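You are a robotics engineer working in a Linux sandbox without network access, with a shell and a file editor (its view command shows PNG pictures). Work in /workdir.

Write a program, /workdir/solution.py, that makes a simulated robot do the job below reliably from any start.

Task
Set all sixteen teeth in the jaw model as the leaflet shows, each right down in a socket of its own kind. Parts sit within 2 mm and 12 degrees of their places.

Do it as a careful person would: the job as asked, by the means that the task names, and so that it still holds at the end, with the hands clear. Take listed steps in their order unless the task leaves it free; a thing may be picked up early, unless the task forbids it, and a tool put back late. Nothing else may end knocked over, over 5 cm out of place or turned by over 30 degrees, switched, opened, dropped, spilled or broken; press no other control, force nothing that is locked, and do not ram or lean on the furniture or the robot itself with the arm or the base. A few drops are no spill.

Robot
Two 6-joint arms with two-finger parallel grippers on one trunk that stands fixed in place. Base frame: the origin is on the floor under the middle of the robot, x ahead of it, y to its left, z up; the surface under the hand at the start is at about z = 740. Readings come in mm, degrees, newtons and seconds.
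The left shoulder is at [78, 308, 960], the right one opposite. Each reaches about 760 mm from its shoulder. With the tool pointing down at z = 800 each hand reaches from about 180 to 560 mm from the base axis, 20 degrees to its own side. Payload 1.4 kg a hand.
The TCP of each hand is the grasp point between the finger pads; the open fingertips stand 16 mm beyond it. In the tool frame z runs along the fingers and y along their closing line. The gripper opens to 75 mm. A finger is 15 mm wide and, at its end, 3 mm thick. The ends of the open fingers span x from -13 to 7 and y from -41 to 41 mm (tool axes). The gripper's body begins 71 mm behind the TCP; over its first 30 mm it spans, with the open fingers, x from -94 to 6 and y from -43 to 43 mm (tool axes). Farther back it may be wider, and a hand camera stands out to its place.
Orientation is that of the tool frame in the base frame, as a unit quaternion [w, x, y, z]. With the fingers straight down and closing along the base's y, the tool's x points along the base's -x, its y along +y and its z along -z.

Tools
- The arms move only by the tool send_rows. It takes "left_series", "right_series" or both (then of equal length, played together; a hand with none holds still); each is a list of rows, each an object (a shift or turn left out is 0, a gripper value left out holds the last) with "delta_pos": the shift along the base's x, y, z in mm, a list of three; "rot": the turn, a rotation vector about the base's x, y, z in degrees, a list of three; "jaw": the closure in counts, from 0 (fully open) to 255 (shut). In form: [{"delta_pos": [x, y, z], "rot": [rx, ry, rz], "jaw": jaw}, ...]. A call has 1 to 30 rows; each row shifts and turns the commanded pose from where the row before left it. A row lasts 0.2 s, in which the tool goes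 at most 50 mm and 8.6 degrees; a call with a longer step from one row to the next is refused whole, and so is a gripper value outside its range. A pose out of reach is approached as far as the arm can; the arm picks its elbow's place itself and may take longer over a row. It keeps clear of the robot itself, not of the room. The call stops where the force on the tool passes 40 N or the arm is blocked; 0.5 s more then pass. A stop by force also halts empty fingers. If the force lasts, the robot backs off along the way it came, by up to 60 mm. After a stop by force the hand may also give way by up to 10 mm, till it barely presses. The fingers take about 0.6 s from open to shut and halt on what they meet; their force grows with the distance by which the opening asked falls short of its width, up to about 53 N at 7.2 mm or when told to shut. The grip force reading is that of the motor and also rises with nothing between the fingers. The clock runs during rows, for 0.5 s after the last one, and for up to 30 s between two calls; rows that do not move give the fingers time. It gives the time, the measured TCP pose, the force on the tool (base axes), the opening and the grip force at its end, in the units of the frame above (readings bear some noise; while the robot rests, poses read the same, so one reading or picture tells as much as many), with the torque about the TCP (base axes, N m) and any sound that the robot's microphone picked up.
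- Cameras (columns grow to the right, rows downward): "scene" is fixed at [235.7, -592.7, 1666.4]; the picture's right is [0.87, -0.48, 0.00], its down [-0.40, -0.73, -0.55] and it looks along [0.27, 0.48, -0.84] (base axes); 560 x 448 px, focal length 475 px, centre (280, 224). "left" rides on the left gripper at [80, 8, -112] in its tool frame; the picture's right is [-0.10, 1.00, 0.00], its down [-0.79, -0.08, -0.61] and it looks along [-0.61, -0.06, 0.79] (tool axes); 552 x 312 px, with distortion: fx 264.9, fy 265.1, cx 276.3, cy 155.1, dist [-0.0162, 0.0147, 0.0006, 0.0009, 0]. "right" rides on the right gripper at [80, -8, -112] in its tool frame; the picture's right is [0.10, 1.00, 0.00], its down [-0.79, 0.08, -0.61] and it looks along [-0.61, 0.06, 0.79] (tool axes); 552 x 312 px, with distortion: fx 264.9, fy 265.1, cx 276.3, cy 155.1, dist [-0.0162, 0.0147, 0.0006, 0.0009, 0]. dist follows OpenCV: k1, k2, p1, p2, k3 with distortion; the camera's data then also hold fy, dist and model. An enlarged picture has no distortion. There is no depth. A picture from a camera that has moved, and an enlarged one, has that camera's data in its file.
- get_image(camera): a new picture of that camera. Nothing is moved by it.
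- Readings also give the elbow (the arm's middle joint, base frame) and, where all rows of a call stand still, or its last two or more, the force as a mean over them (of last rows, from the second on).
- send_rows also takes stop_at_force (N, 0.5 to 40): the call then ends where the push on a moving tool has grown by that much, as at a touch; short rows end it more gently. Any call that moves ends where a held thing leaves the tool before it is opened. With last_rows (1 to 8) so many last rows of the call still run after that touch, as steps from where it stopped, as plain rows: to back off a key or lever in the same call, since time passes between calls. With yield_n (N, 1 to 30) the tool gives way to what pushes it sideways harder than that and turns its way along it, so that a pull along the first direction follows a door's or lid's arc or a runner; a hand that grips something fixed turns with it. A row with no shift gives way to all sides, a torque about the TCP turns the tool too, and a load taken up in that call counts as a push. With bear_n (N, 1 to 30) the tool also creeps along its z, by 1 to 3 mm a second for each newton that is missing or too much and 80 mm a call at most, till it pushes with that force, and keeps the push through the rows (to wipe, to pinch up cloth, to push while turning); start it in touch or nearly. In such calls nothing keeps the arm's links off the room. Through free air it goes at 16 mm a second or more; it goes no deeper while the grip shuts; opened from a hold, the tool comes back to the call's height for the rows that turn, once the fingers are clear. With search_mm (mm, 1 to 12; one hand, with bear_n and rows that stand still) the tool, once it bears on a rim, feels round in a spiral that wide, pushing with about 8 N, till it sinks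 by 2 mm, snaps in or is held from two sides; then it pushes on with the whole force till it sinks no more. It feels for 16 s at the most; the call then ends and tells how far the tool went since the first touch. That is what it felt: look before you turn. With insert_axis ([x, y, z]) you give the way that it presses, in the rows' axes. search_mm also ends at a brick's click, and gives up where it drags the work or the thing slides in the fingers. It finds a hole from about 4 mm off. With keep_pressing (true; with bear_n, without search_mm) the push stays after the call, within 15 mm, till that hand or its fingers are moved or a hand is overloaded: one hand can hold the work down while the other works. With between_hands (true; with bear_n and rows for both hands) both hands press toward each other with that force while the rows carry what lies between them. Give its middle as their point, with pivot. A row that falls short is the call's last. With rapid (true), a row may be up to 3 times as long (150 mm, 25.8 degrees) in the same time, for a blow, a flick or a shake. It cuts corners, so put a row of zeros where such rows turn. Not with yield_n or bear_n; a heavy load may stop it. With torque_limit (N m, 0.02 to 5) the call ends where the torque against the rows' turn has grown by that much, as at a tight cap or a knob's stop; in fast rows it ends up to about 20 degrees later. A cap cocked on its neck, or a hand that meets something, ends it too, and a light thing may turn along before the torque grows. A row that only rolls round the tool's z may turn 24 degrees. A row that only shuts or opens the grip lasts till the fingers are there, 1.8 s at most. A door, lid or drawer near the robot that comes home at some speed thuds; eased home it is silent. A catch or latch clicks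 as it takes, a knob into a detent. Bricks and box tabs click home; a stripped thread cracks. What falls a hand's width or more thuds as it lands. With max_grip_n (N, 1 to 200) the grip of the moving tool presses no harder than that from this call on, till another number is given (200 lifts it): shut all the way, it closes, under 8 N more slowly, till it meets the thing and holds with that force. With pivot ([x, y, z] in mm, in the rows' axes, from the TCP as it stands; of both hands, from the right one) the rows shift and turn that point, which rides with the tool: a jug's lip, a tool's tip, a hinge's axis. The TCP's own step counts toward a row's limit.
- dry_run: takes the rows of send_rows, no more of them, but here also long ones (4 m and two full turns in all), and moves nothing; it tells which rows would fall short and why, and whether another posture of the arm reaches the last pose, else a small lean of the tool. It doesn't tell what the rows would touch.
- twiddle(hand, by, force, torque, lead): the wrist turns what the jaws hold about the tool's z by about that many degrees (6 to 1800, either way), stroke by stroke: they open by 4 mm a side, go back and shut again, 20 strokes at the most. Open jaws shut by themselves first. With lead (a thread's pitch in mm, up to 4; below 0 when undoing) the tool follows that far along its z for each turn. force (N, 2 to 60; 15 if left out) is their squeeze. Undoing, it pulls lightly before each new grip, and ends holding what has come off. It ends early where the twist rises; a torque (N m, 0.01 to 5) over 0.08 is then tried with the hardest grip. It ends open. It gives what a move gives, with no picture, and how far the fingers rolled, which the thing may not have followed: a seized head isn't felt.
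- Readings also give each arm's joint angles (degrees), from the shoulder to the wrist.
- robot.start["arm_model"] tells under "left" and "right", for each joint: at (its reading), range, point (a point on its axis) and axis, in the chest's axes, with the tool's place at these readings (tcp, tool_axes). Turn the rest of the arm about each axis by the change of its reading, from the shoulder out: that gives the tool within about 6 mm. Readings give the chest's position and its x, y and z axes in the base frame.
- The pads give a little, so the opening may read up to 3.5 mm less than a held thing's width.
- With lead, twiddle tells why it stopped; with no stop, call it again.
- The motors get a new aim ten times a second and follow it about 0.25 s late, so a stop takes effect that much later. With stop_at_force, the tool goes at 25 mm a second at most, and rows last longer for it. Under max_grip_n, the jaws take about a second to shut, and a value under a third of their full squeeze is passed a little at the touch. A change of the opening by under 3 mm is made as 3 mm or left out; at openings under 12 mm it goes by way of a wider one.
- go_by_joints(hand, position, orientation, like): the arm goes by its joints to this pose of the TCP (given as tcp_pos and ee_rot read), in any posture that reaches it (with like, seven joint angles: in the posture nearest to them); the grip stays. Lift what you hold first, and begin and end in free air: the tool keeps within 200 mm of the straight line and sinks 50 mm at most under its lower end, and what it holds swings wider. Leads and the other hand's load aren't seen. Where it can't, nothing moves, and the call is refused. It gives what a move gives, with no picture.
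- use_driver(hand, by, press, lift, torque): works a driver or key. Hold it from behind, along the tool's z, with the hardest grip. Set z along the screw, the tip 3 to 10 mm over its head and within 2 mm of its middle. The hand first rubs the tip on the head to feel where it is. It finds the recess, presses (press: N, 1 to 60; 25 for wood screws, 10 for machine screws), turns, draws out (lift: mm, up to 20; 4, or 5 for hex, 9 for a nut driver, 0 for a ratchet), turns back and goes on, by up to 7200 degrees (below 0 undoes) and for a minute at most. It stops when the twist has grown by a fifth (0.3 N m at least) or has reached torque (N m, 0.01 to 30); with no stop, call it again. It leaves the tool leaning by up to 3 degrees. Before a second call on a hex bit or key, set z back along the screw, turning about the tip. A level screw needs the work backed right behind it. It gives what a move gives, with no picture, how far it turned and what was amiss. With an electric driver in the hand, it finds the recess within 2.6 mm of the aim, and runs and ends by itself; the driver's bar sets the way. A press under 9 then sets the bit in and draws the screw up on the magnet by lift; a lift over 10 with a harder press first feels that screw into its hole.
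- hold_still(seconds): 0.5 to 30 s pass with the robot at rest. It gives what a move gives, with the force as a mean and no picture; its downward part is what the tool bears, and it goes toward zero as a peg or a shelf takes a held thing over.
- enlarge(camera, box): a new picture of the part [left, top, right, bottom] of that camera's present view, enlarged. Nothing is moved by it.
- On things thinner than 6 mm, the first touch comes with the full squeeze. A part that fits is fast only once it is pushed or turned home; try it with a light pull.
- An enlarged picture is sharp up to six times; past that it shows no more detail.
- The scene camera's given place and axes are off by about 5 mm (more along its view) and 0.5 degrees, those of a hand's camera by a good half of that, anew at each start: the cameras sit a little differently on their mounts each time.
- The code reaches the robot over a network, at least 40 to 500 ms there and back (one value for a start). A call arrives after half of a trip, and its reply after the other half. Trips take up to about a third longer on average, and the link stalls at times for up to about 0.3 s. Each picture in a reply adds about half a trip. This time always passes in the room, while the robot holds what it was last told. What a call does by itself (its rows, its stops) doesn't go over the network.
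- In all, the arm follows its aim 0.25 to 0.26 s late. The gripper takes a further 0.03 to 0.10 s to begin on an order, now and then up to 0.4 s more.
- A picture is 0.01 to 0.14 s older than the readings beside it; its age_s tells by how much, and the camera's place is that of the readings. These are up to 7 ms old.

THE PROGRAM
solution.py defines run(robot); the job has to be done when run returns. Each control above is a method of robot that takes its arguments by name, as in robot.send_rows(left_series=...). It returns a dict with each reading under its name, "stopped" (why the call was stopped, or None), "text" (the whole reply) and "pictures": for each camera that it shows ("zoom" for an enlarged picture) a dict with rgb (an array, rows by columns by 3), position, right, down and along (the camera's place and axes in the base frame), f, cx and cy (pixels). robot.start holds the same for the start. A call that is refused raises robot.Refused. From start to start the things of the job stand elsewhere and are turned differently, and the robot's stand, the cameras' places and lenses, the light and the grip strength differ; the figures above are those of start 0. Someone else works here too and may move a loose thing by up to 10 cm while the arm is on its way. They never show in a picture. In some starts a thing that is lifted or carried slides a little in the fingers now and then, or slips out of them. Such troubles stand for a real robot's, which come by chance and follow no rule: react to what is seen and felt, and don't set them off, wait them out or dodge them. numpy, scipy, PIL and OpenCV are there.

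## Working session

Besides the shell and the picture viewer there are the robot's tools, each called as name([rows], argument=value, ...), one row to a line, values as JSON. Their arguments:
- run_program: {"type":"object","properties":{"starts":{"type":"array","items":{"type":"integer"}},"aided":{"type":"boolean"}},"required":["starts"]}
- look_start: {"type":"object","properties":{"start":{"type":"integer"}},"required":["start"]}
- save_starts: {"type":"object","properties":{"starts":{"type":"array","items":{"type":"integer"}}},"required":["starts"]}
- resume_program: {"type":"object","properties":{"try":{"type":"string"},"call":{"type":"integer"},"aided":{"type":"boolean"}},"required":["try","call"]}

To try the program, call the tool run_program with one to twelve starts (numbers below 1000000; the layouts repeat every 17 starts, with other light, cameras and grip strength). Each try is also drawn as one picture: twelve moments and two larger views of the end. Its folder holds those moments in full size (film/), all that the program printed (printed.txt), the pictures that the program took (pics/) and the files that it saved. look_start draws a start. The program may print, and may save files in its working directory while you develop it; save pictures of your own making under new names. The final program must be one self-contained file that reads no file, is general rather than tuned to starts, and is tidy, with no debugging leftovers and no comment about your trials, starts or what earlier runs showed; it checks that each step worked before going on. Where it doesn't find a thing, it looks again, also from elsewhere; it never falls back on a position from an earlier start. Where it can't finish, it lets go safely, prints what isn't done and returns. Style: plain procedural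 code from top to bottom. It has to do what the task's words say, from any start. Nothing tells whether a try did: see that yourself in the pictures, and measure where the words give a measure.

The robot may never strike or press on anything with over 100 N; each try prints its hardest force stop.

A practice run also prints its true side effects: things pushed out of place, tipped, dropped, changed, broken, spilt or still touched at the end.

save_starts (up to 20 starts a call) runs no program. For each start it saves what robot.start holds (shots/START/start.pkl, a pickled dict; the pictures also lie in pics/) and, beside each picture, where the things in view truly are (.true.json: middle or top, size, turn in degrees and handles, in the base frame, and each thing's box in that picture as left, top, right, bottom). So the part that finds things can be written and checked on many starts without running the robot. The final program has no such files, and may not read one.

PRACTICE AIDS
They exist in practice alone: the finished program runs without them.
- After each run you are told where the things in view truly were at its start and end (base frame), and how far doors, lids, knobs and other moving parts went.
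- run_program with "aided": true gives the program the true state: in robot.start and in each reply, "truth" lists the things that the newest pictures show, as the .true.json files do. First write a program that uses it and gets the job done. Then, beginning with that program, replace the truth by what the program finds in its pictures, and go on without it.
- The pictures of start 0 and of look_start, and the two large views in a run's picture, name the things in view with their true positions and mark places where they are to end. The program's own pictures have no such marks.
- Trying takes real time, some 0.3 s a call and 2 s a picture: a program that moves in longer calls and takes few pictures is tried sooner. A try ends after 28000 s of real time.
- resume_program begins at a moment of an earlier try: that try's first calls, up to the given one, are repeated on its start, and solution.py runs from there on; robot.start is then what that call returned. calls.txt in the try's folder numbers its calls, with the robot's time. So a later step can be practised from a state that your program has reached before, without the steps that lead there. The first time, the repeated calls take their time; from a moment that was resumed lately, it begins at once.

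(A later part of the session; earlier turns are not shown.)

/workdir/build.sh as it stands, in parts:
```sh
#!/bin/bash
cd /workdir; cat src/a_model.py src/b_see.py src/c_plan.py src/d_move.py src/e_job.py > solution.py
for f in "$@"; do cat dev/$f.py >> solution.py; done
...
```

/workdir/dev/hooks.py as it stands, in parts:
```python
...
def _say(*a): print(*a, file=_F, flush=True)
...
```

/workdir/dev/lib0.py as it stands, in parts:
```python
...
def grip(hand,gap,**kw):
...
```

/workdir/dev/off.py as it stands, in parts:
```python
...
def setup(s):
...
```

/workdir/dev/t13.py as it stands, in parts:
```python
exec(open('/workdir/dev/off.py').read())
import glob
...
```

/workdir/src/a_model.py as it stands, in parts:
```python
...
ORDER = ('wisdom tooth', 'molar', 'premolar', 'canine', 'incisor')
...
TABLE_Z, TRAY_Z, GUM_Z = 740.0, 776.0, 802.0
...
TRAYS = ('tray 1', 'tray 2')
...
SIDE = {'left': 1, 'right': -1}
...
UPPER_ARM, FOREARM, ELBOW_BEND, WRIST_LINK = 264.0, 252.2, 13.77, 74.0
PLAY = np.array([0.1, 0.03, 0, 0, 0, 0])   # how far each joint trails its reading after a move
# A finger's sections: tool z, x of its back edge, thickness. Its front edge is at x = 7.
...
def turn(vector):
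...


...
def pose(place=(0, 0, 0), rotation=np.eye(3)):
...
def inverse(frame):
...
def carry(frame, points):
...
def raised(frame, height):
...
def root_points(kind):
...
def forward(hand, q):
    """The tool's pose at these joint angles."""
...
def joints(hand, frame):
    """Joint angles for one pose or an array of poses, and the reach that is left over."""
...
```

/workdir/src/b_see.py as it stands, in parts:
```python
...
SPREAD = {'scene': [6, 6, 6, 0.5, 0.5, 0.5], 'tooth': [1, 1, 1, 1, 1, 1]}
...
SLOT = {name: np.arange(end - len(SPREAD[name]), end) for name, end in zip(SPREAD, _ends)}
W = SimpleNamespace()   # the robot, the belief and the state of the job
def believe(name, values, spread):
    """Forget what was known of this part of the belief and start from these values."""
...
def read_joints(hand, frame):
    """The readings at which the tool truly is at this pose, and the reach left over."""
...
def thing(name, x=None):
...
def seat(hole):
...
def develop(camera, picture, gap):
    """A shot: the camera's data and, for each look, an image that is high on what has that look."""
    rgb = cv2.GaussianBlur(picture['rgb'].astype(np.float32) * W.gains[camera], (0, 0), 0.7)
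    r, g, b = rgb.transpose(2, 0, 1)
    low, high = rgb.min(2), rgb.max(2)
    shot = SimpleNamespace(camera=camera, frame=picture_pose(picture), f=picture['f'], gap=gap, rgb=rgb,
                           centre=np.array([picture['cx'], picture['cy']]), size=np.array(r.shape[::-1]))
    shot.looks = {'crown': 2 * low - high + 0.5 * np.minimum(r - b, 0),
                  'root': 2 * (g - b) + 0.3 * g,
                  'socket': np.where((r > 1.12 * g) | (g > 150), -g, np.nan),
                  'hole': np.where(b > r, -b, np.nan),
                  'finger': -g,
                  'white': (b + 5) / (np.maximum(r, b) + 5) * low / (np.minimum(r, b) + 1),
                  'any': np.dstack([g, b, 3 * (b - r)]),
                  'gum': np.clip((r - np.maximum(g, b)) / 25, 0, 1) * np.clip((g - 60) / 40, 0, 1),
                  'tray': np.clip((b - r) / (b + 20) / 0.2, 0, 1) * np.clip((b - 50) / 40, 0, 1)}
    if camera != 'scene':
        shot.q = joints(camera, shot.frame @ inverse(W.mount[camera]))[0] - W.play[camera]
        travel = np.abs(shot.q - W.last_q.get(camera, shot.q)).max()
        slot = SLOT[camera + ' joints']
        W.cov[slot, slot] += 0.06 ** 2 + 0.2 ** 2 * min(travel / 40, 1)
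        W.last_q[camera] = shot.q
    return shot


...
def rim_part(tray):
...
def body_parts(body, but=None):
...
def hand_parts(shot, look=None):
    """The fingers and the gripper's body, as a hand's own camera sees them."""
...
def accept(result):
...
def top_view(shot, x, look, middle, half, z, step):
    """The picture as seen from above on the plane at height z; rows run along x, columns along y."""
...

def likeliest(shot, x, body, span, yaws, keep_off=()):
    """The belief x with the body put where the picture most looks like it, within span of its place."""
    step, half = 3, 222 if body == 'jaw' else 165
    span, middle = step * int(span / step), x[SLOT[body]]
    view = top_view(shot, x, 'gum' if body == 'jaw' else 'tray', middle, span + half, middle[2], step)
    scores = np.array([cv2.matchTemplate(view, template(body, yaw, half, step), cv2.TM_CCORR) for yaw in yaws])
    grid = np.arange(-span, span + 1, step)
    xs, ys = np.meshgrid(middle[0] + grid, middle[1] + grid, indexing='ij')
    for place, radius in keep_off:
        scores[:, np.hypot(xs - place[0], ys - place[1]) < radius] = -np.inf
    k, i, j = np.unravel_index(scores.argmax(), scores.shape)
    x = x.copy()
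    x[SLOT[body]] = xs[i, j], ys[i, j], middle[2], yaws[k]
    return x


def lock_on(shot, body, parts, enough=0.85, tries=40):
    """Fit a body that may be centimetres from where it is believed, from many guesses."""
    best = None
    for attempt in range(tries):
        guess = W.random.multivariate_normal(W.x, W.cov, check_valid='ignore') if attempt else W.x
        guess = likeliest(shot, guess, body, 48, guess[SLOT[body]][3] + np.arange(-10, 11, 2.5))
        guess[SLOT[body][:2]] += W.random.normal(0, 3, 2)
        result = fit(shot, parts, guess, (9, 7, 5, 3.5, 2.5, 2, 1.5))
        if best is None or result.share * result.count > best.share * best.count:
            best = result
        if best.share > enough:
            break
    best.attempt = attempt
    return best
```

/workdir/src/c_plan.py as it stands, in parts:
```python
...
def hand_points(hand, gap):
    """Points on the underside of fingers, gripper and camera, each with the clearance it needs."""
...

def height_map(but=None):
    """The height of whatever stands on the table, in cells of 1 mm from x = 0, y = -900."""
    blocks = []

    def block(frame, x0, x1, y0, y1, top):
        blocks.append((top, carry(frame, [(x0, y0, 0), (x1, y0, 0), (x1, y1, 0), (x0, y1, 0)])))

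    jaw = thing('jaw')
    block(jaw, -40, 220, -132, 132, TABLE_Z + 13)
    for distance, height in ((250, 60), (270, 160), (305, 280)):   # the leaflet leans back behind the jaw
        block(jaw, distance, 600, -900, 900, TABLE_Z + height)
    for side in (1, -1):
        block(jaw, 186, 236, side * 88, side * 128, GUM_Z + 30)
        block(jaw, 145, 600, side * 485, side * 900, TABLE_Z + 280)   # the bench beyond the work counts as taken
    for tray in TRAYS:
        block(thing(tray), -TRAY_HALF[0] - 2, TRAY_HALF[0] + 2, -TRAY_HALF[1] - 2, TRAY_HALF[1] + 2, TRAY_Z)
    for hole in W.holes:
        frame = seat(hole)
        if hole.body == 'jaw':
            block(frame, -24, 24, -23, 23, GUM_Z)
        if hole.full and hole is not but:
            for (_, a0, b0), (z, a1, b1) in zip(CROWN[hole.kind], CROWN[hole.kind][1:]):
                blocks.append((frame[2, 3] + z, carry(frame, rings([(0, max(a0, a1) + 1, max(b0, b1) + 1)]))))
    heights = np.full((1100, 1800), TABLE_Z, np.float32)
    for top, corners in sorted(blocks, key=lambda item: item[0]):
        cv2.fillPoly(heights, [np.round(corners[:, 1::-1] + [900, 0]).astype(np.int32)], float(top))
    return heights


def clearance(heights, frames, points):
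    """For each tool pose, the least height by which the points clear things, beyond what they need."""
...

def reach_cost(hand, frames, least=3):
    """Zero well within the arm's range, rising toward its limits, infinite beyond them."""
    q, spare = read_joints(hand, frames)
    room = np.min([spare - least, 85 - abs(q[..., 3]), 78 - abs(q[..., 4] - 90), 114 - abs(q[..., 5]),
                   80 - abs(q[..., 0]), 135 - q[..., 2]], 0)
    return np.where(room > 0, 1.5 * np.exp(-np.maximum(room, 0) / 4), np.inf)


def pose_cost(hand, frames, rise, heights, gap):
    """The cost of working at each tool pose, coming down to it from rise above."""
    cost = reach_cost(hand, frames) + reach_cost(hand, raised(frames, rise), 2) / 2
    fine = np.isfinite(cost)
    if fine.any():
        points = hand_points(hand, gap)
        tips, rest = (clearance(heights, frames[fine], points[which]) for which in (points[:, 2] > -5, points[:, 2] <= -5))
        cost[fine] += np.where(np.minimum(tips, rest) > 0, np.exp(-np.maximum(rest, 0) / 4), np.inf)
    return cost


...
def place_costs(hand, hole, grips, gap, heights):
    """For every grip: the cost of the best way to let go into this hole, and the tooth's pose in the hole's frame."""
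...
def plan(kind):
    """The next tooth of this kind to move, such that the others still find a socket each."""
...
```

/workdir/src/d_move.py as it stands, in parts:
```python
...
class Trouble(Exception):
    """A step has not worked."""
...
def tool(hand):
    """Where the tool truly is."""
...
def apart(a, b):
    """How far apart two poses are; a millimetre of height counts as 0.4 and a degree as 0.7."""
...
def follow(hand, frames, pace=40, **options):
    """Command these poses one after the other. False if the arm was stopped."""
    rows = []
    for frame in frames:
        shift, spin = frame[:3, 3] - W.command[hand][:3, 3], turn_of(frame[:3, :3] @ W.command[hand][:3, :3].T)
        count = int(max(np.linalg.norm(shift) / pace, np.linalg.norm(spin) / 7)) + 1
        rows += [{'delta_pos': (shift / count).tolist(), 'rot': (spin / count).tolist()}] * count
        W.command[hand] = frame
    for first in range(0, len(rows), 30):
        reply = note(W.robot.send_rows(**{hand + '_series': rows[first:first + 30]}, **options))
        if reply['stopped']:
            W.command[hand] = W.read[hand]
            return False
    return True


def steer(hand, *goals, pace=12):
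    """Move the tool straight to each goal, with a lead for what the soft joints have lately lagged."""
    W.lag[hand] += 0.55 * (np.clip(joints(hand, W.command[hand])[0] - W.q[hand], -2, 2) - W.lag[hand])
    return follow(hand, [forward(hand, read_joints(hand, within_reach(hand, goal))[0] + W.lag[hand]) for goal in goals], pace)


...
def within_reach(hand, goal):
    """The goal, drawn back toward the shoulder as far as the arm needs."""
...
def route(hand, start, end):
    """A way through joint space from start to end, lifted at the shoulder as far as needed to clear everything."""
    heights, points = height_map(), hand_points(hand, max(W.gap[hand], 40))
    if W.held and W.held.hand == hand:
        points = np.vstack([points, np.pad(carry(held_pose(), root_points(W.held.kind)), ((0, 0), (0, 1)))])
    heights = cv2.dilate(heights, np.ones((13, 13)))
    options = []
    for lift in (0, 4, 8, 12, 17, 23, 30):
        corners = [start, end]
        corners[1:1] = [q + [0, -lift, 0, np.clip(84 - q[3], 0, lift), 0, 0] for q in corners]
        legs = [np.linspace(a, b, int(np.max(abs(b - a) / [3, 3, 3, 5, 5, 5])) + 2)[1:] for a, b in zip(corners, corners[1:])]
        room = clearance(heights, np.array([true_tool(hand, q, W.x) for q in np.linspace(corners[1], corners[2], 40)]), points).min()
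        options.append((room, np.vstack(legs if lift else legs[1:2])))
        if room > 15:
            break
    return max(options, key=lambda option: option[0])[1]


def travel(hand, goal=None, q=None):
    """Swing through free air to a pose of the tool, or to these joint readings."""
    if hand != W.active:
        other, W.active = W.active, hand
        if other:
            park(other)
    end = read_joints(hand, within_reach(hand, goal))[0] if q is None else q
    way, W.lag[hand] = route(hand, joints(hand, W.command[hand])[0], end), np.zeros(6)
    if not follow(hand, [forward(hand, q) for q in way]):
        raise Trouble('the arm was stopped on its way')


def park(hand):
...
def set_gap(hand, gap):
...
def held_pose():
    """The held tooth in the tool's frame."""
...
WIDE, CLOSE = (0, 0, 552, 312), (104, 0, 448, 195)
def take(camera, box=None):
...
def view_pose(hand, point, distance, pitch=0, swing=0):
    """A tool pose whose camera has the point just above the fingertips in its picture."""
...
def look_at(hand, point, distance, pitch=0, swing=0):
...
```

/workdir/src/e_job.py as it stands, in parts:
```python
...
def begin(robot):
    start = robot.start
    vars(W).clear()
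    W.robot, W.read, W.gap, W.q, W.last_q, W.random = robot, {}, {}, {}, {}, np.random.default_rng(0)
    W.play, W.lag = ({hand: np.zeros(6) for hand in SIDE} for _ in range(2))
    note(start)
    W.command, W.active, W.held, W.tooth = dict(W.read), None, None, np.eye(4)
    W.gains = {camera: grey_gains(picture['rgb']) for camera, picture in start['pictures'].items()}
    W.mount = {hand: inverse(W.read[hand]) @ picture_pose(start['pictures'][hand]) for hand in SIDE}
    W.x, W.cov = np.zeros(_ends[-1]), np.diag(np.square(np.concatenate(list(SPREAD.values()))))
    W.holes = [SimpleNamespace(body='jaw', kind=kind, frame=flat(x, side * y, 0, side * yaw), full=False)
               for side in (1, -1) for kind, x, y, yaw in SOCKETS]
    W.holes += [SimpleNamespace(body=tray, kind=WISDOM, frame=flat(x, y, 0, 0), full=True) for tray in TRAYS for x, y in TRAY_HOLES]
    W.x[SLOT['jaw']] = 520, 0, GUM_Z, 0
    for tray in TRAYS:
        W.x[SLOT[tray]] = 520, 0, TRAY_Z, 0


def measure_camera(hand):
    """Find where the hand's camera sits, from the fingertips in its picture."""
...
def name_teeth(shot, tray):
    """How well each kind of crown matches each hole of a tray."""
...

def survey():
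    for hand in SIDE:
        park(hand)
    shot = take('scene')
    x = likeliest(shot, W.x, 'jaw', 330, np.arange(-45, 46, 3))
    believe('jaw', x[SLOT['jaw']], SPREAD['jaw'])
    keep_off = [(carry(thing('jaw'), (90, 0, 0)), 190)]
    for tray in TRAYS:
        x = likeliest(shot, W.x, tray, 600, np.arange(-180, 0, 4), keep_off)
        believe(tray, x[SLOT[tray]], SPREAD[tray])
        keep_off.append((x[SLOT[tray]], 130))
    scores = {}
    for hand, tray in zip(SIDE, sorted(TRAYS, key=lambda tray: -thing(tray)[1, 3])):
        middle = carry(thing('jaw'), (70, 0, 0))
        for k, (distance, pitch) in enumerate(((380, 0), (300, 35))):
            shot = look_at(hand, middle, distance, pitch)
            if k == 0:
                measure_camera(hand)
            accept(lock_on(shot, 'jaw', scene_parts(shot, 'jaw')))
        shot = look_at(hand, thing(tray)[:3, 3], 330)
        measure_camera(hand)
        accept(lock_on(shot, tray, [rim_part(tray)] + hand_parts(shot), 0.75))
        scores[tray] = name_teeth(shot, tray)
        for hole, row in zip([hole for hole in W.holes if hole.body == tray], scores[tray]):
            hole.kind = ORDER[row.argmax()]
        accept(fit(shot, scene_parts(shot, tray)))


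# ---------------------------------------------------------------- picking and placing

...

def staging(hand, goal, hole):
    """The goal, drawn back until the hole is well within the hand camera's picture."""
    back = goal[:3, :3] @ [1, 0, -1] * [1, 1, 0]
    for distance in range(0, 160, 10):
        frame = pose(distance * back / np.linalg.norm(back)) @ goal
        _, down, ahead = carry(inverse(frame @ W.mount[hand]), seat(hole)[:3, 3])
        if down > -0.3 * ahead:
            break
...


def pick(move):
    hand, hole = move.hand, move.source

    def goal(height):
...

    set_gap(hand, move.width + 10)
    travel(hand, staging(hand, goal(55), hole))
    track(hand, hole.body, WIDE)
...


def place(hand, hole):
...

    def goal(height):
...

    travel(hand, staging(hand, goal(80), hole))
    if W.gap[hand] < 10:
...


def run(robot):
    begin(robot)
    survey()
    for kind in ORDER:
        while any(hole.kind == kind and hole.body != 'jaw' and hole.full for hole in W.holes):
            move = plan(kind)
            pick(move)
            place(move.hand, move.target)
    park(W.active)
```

View /workdir/start0/pics/000_scene.png

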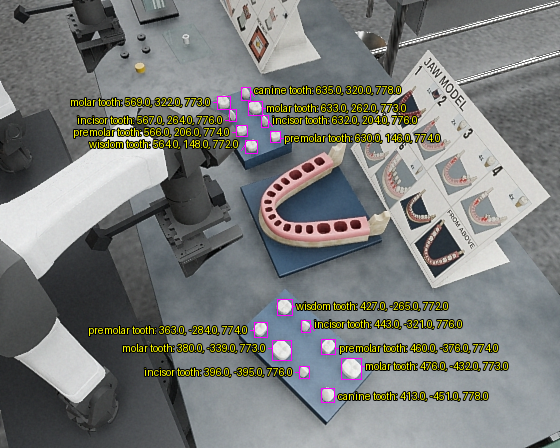

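```bash
cd /workdir && python3 - <<'EOF'
import re
def sub(f,a,b):
    s=open(f).read(); assert a in s,(f,a); open(f,'w').write(s.replace(a,b,1))
sub('src/a_model.py',"PLAY = np.array(","LIMITS = np.array([(-147, -87, 3, -87.5, 3, -117.5), (172, 117, 174, 87.5, 177, 117.5)])\nPLAY = np.array(")
sub('src/b_see.py',"""                  'white': (b + 5) / (np.maximum(r, b) + 5) * low / (np.minimum(r, b) + 1),\n""","")
sub('src/b_see.py','''def likeliest(shot, x, body, span, yaws, keep_off=()):
    """The belief x with the body put where the picture most looks like it, within span of its place."""''','''def likeliest(shots, x, body, span, yaws, keep_off=()):
    """The belief x with the body put where the pictures most look like it, within span of its place."""''')
sub('src/b_see.py',"""    view = top_view(shot, x, 'gum' if body == 'jaw' else 'tray', middle, span + half, middle[2], step)""","""    view = np.max([top_view(shot, x, 'gum' if body == 'jaw' else 'tray', middle, span + half, middle[2], step) for shot in shots], 0)""")
sub('src/b_see.py',"guess = likeliest(shot, guess,","guess = likeliest([shot], guess,")
sub('src/c_plan.py','''def reach_cost(hand, frames, least=3):
    """Zero well within the arm's range, rising toward its limits, infinite beyond them."""
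    q, spare = read_joints(hand, frames)
    room = np.min([spare - least, 85 - abs(q[..., 3]), 78 - abs(q[..., 4] - 90), 114 - abs(q[..., 5]),
                   80 - abs(q[..., 0]), 135 - q[..., 2]], 0)
    return np.where(room > 0, 1.5 * np.exp(-np.maximum(room, 0) / 4), np.inf)
''','''def tightness(room):
    """A cost that is small while there is room, steep once the margin is eaten into, and then infinite."""
    return np.where(room > -3, np.exp(-np.maximum(room, 0) / 4) - 8 * np.minimum(room, 0), np.inf)


def reach_cost(hand, frames, least=3):
    q, spare = read_joints(hand, frames)
    return 1.5 * tightness(np.min([spare - least, 85 - abs(q[..., 3]), 78 - abs(q[..., 4] - 90), 114 - abs(q[..., 5]),
                                   80 - abs(q[..., 0]), 135 - q[..., 2]], 0))
''')
sub('src/c_plan.py',"cost[fine] += np.where(np.minimum(tips, rest) > 0, np.exp(-np.maximum(rest, 0) / 4), np.inf)","cost[fine] += tightness(np.where(tips > 0, rest, np.minimum(tips, rest)))")
sub('src/c_plan.py',"""def height_map(but=None):""","""def swept_points(hand):
    points = hand_points(hand, max(W.gap[hand], 40))
    if W.held and W.held.hand == hand:
        points = np.vstack([points, np.pad(carry(held_pose(), root_points(W.held.kind)), ((0, 0), (0, 1)))])
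    return points


def height_map(but=None):""")
sub('src/d_move.py',"""    heights, points = height_map(), hand_points(hand, max(W.gap[hand], 40))
    if W.held and W.held.hand == hand:
        points = np.vstack([points, np.pad(carry(held_pose(), root_points(W.held.kind)), ((0, 0), (0, 1)))])
    heights = cv2.dilate(heights, np.ones((13, 13)))
""","""    heights, points = np.maximum(cv2.dilate(height_map(), np.ones((13, 13))), GUM_Z + 25), swept_points(hand)
""")
sub('src/d_move.py',"""        if reply['stopped']:""","""        if reply['stopped'] or 'out of reach' in reply['text']:""")
sub('src/d_move.py',"""    return follow(hand, [forward(hand, read_joints(hand, within_reach(hand, goal))[0] + W.lag[hand]) for goal in goals], pace)""",
"""    way = [read_joints(hand, within_reach(hand, goal))[0] + W.lag[hand] for goal in goals]
    return follow(hand, [forward(hand, np.clip(q, *LIMITS)) for q in way], pace)""")
sub('src/d_move.py',"""    way, W.lag[hand] = route(hand, joints(hand, W.command[hand])[0], end), np.zeros(6)
    if not follow(hand, [forward(hand, q) for q in way]):""","""    way, W.lag[hand] = route(hand, joints(hand, W.command[hand])[0], end), np.zeros(6)
    if not follow(hand, [forward(hand, np.clip(q, *LIMITS)) for q in way]):""")
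s=open('src/e_job.py').read()
a=s.index('def survey():'); b=s.index('# ---------------------------------------------------------------- picking and placing')
s=s[:a]+'''def middle_of(body):
    return carry(thing(body), (80 * (body == 'jaw'), 0, 0))


def nearer_hand(point):
    return 'left' if point[1] > thing('jaw')[1, 3] / 2 else 'right'


def study(hand, body, distance, pitch):
    """Look at a body from afar and fix its place. The shot, or None if the picture does not match."""
    shot = look_at(hand, middle_of(body), distance, pitch)
    if hand not in W.measured and measure_camera(hand):
        W.measured.add(hand)
    result = lock_on(shot, body, (body_parts(body) if body == 'jaw' else [rim_part(body)]) + hand_parts(shot))
    if result.share > 0.8:
        accept(result)
        return shot
    return None


def find(body, shots, span, yaws):
    """Find a body in these pictures, else in new ones from both hands, and confirm it from close by."""
    middle = W.x[SLOT[body]]
    others = [(middle_of(other), 190 if 'jaw' in (body, other) else 130) for other in W.found - {body}]
    for pitch in (10, 25, None):
        W.x[SLOT[body]] = middle
        believe(body, likeliest(shots, W.x, body, span, yaws, others)[SLOT[body]], SPREAD[body])
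        hand = nearer_hand(middle_of(body))
        shot = view_pose(hand, middle_of(body), 350) is not None and study(hand, body, 350, 0)
        if shot:
            W.found.add(body)
            return shot
        if pitch:
            shots = [look_at(hand, (480, SIDE[hand] * y, TRAY_Z), 420, pitch) for hand in SIDE for y in (100, 350)]
    raise Trouble('the ' + body + ' is not to be found')


def survey():
    """Find the jaw and the trays, and tell the teeth apart."""
    shots = [develop('scene', W.robot.start['pictures']['scene'], 0)]
    for hand in SIDE:
        park(hand)
    shots.append(take('scene'))
    find('jaw', shots, 330, np.arange(-45, 46, 3))
    scores = []
    for tray in TRAYS:
        shot = find(tray, shots, 600, np.arange(-180, 0, 4))
        views = [shot, study(shot.camera, tray, 300, 25)]
        scores.append(sum(name_teeth(view, tray) for view in views if view))
        for distance, pitch in ((380, 0), (300, 35)):
            study(shot.camera, 'jaw', distance, pitch)
    kinds = [hole.kind for hole in W.holes if hole.body == 'jaw']
    choice = linear_sum_assignment(-np.vstack(scores)[:, [ORDER.index(kind) for kind in kinds]])[1]
    for hole, k in zip([hole for hole in W.holes if hole.body != 'jaw'], choice):
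        hole.kind = kinds[k]


'''+s[b:]
s=s.replace("    W.command, W.active, W.held, W.tooth = dict(W.read), None, None, np.eye(4)\n","    W.command, W.active, W.held, W.tooth = dict(W.read), None, None, np.eye(4)\n    W.found, W.measured = set(), set()\n")
a=s.index('def staging('); b=s.index('def pick(')
s=s[:a]+'''def staging(hand, goal, point):
    """A pose near the goal, with room round it, from which the hand's camera has the point well in its picture."""
    back = goal[:3, :3] @ [1, 0, -1] * [1, 1, 0]
    back /= np.linalg.norm(back)
    options = np.array(list(itertools.product(range(0, 150, 15), (-15, 0, 15), (0, 7, 14, 21))))
    frames = np.array([pose(goal[:3, 3] + distance * back + [0, 0, up], turn(tilt * np.cross(back, (0, 0, 1))) @ goal[:3, :3])
                       for distance, up, tilt in options])
    seen = np.array([carry(inverse(frame @ W.mount[hand]), point) for frame in frames])
    room = clearance(cv2.dilate(height_map(), np.ones((17, 17))), frames, swept_points(hand))
    costs = (abs(options) @ [1 / 60, 1 / 15, 1 / 7] + reach_cost(hand, frames, 5) + np.maximum(12 - room, 0)
             + 30 * np.maximum(-0.3 - seen[:, 1] / seen[:, 2], 0))
    return frames[costs.argmin()]


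'''+s[b:]
s=s.replace("staging(hand, goal(55), hole)","staging(hand, goal(55), seat(hole)[:3, 3])").replace("staging(hand, goal(80), hole)","staging(hand, goal(80), seat(hole)[:3, 3])")
a=s.index('def run(robot)')
s=s[:a]+'''def run(robot):
    begin(robot)
    survey()
    for kind in ORDER:
        for _ in range(7):
            move = plan(kind) if any(hole.kind == kind and hole.body != 'jaw' and hole.full for hole in W.holes) else None
            if not move:
                break
            try:
                pick(move)
                place(move.hand, move.target)
            except Trouble as trouble:
                print(kind, trouble, _T['t'])
                _say('TROUBLE', trouble)
                take('scene')
                if W.held:
                    return
                set_gap(move.hand, move.width + 10)
                steer(move.hand, raised(tool(move.hand), 40))
                take(move.hand, WIDE)
    park(W.active)
'''
open('src/e_job.py','w').write(s)
EOF
./build.sh hooks
cat > dev/t6.py <<'EOF'
exec(open('/workdir/dev/off.py').read())
for s in eval(sys.argv[1]):
    setup(s); txt=''; t0=time.time()
    for b in ('jaw',)+TRAYS: W.x[SLOT[b][0]]+=float(sys.argv[2])
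    for h in SIDE:
        txt+=' '+str([view_pose(h,middle_of('jaw'),d,p) is not None for d,p in ((380,0),(300,35),(350,0))]+[view_pose(h,thing(TRAYS[h=='right'])[:3,3],d,p) is not None for d,p in ((350,0),(300,25))]+[view_pose(h,np.array((480,SIDE[h]*y,TRAY_Z)),420,10) is not None for y in (100,350)]).replace('True','').replace(', ','')
    for kind in ORDER:
        while any(h.kind==kind and h.body=='jaw' and not h.full for h in W.holes):
            m=plan(kind)
            if m is None: txt+=f' {kind[:3]}:NONE'; break
            W.held=None; W.gap[m.hand]=m.width+10
            def chk(g,hole,tag):
                global txt
                f=staging(m.hand,g,seat(hole)[:3,3]); p=carry(inverse(f@W.mount[m.hand]),seat(hole)[:3,3])
                room=clearance(cv2.dilate(height_map(), np.ones((17, 17))), f[None], swept_points(m.hand))[0]
                if p[1]/p[2]<-.4 or reach_cost(m.hand,f)>1.5 or room<8: txt+=f" [{tag} {p[1]/p[2]:.2f} {float(reach_cost(m.hand,f)):.1f} {room:.0f}]"
            chk(raised(seat(m.source)@m.grip,55),m.source,'pick')
            m.source.full=False; W.tooth=inverse(m.grip); W.held=SimpleNamespace(hand=m.hand,kind=kind); W.gap[m.hand]=m.width
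            c,r=place_costs(m.hand,m.target,m.grip[None],np.array([m.width]),height_map())
            chk(seat(m.target)@r[0]@pose((0,0,80-np.linalg.norm(r[0][:3,3])))@m.grip,m.target,'place')
            m.target.full=True
            if m.cost>4: txt+=f" {kind[:3]}:{m.hand[0]}{m.style.tolist()}c{m.cost:.1f}".replace(', ',',')
    print(s,txt,round(time.time()-t0),flush=True)
EOF
(python3 dev/t6.py "range(17)" 15 > /tmp/a.txt &  python3 dev/t6.py "range(17)" -15 > /tmp/b.txt; wait); cat /tmp/a.txt /tmp/b.txt
```

```text
1042 solution.py
0  [] [] wis:r[1,66,0]c4.8 mol:l[1,48,5]c7.1 [pick -0.40 1.4 18] pre:l[0,48,15]c5.8 6
1  [] [] 7
2  [] [] wis:r[0,57,10]c5.3 [pick -0.39 17.7 32] 7
3  [] [] 6
4  [] [] wis:l[0,48,-10]c4.5 7
5  [] [] wis:r[0,51,10]c4.6 7
6  [] [] wis:l[1,60,0]c4.7 7
7  [] [] 7
8  [] [] 7
9  [] [] 7
10  [] [] wis:l[0,48,-5]c7.1 mol:l[0,45,-15]c5.7 7
11  [] [] 7
12  [] [] 7
13  [] [] 7
14  [] [] wis:r[0,48,10]c4.9 [pick -0.44 0.8 19] pre:l[0,45,10]c4.2 7
15  [] [] wis:r[1,54,-5]c6.1 mol:r[0,30,10]c4.1 pre:r[0,45,-10]c4.1 7
16  [] [] 7
0  [] [] mol:l[0,30,-15]c5.2 7
1  [] [] 7
2  [] [] wis:r[0,51,5]c4.3 7
3  [] [] 7
4  [] [] 7
5  [] [] 7
6  [] [] 7
7  [] [] 7
8  [] [] 7
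9  [] [] 7
10  [] [] wis:l[0,48,-5]c4.1 7
11  [] [] 7
12  [] [] 7
13  [] [] 7
14  [] [] 7
15  [] [] 7
16  [] [] 7
```

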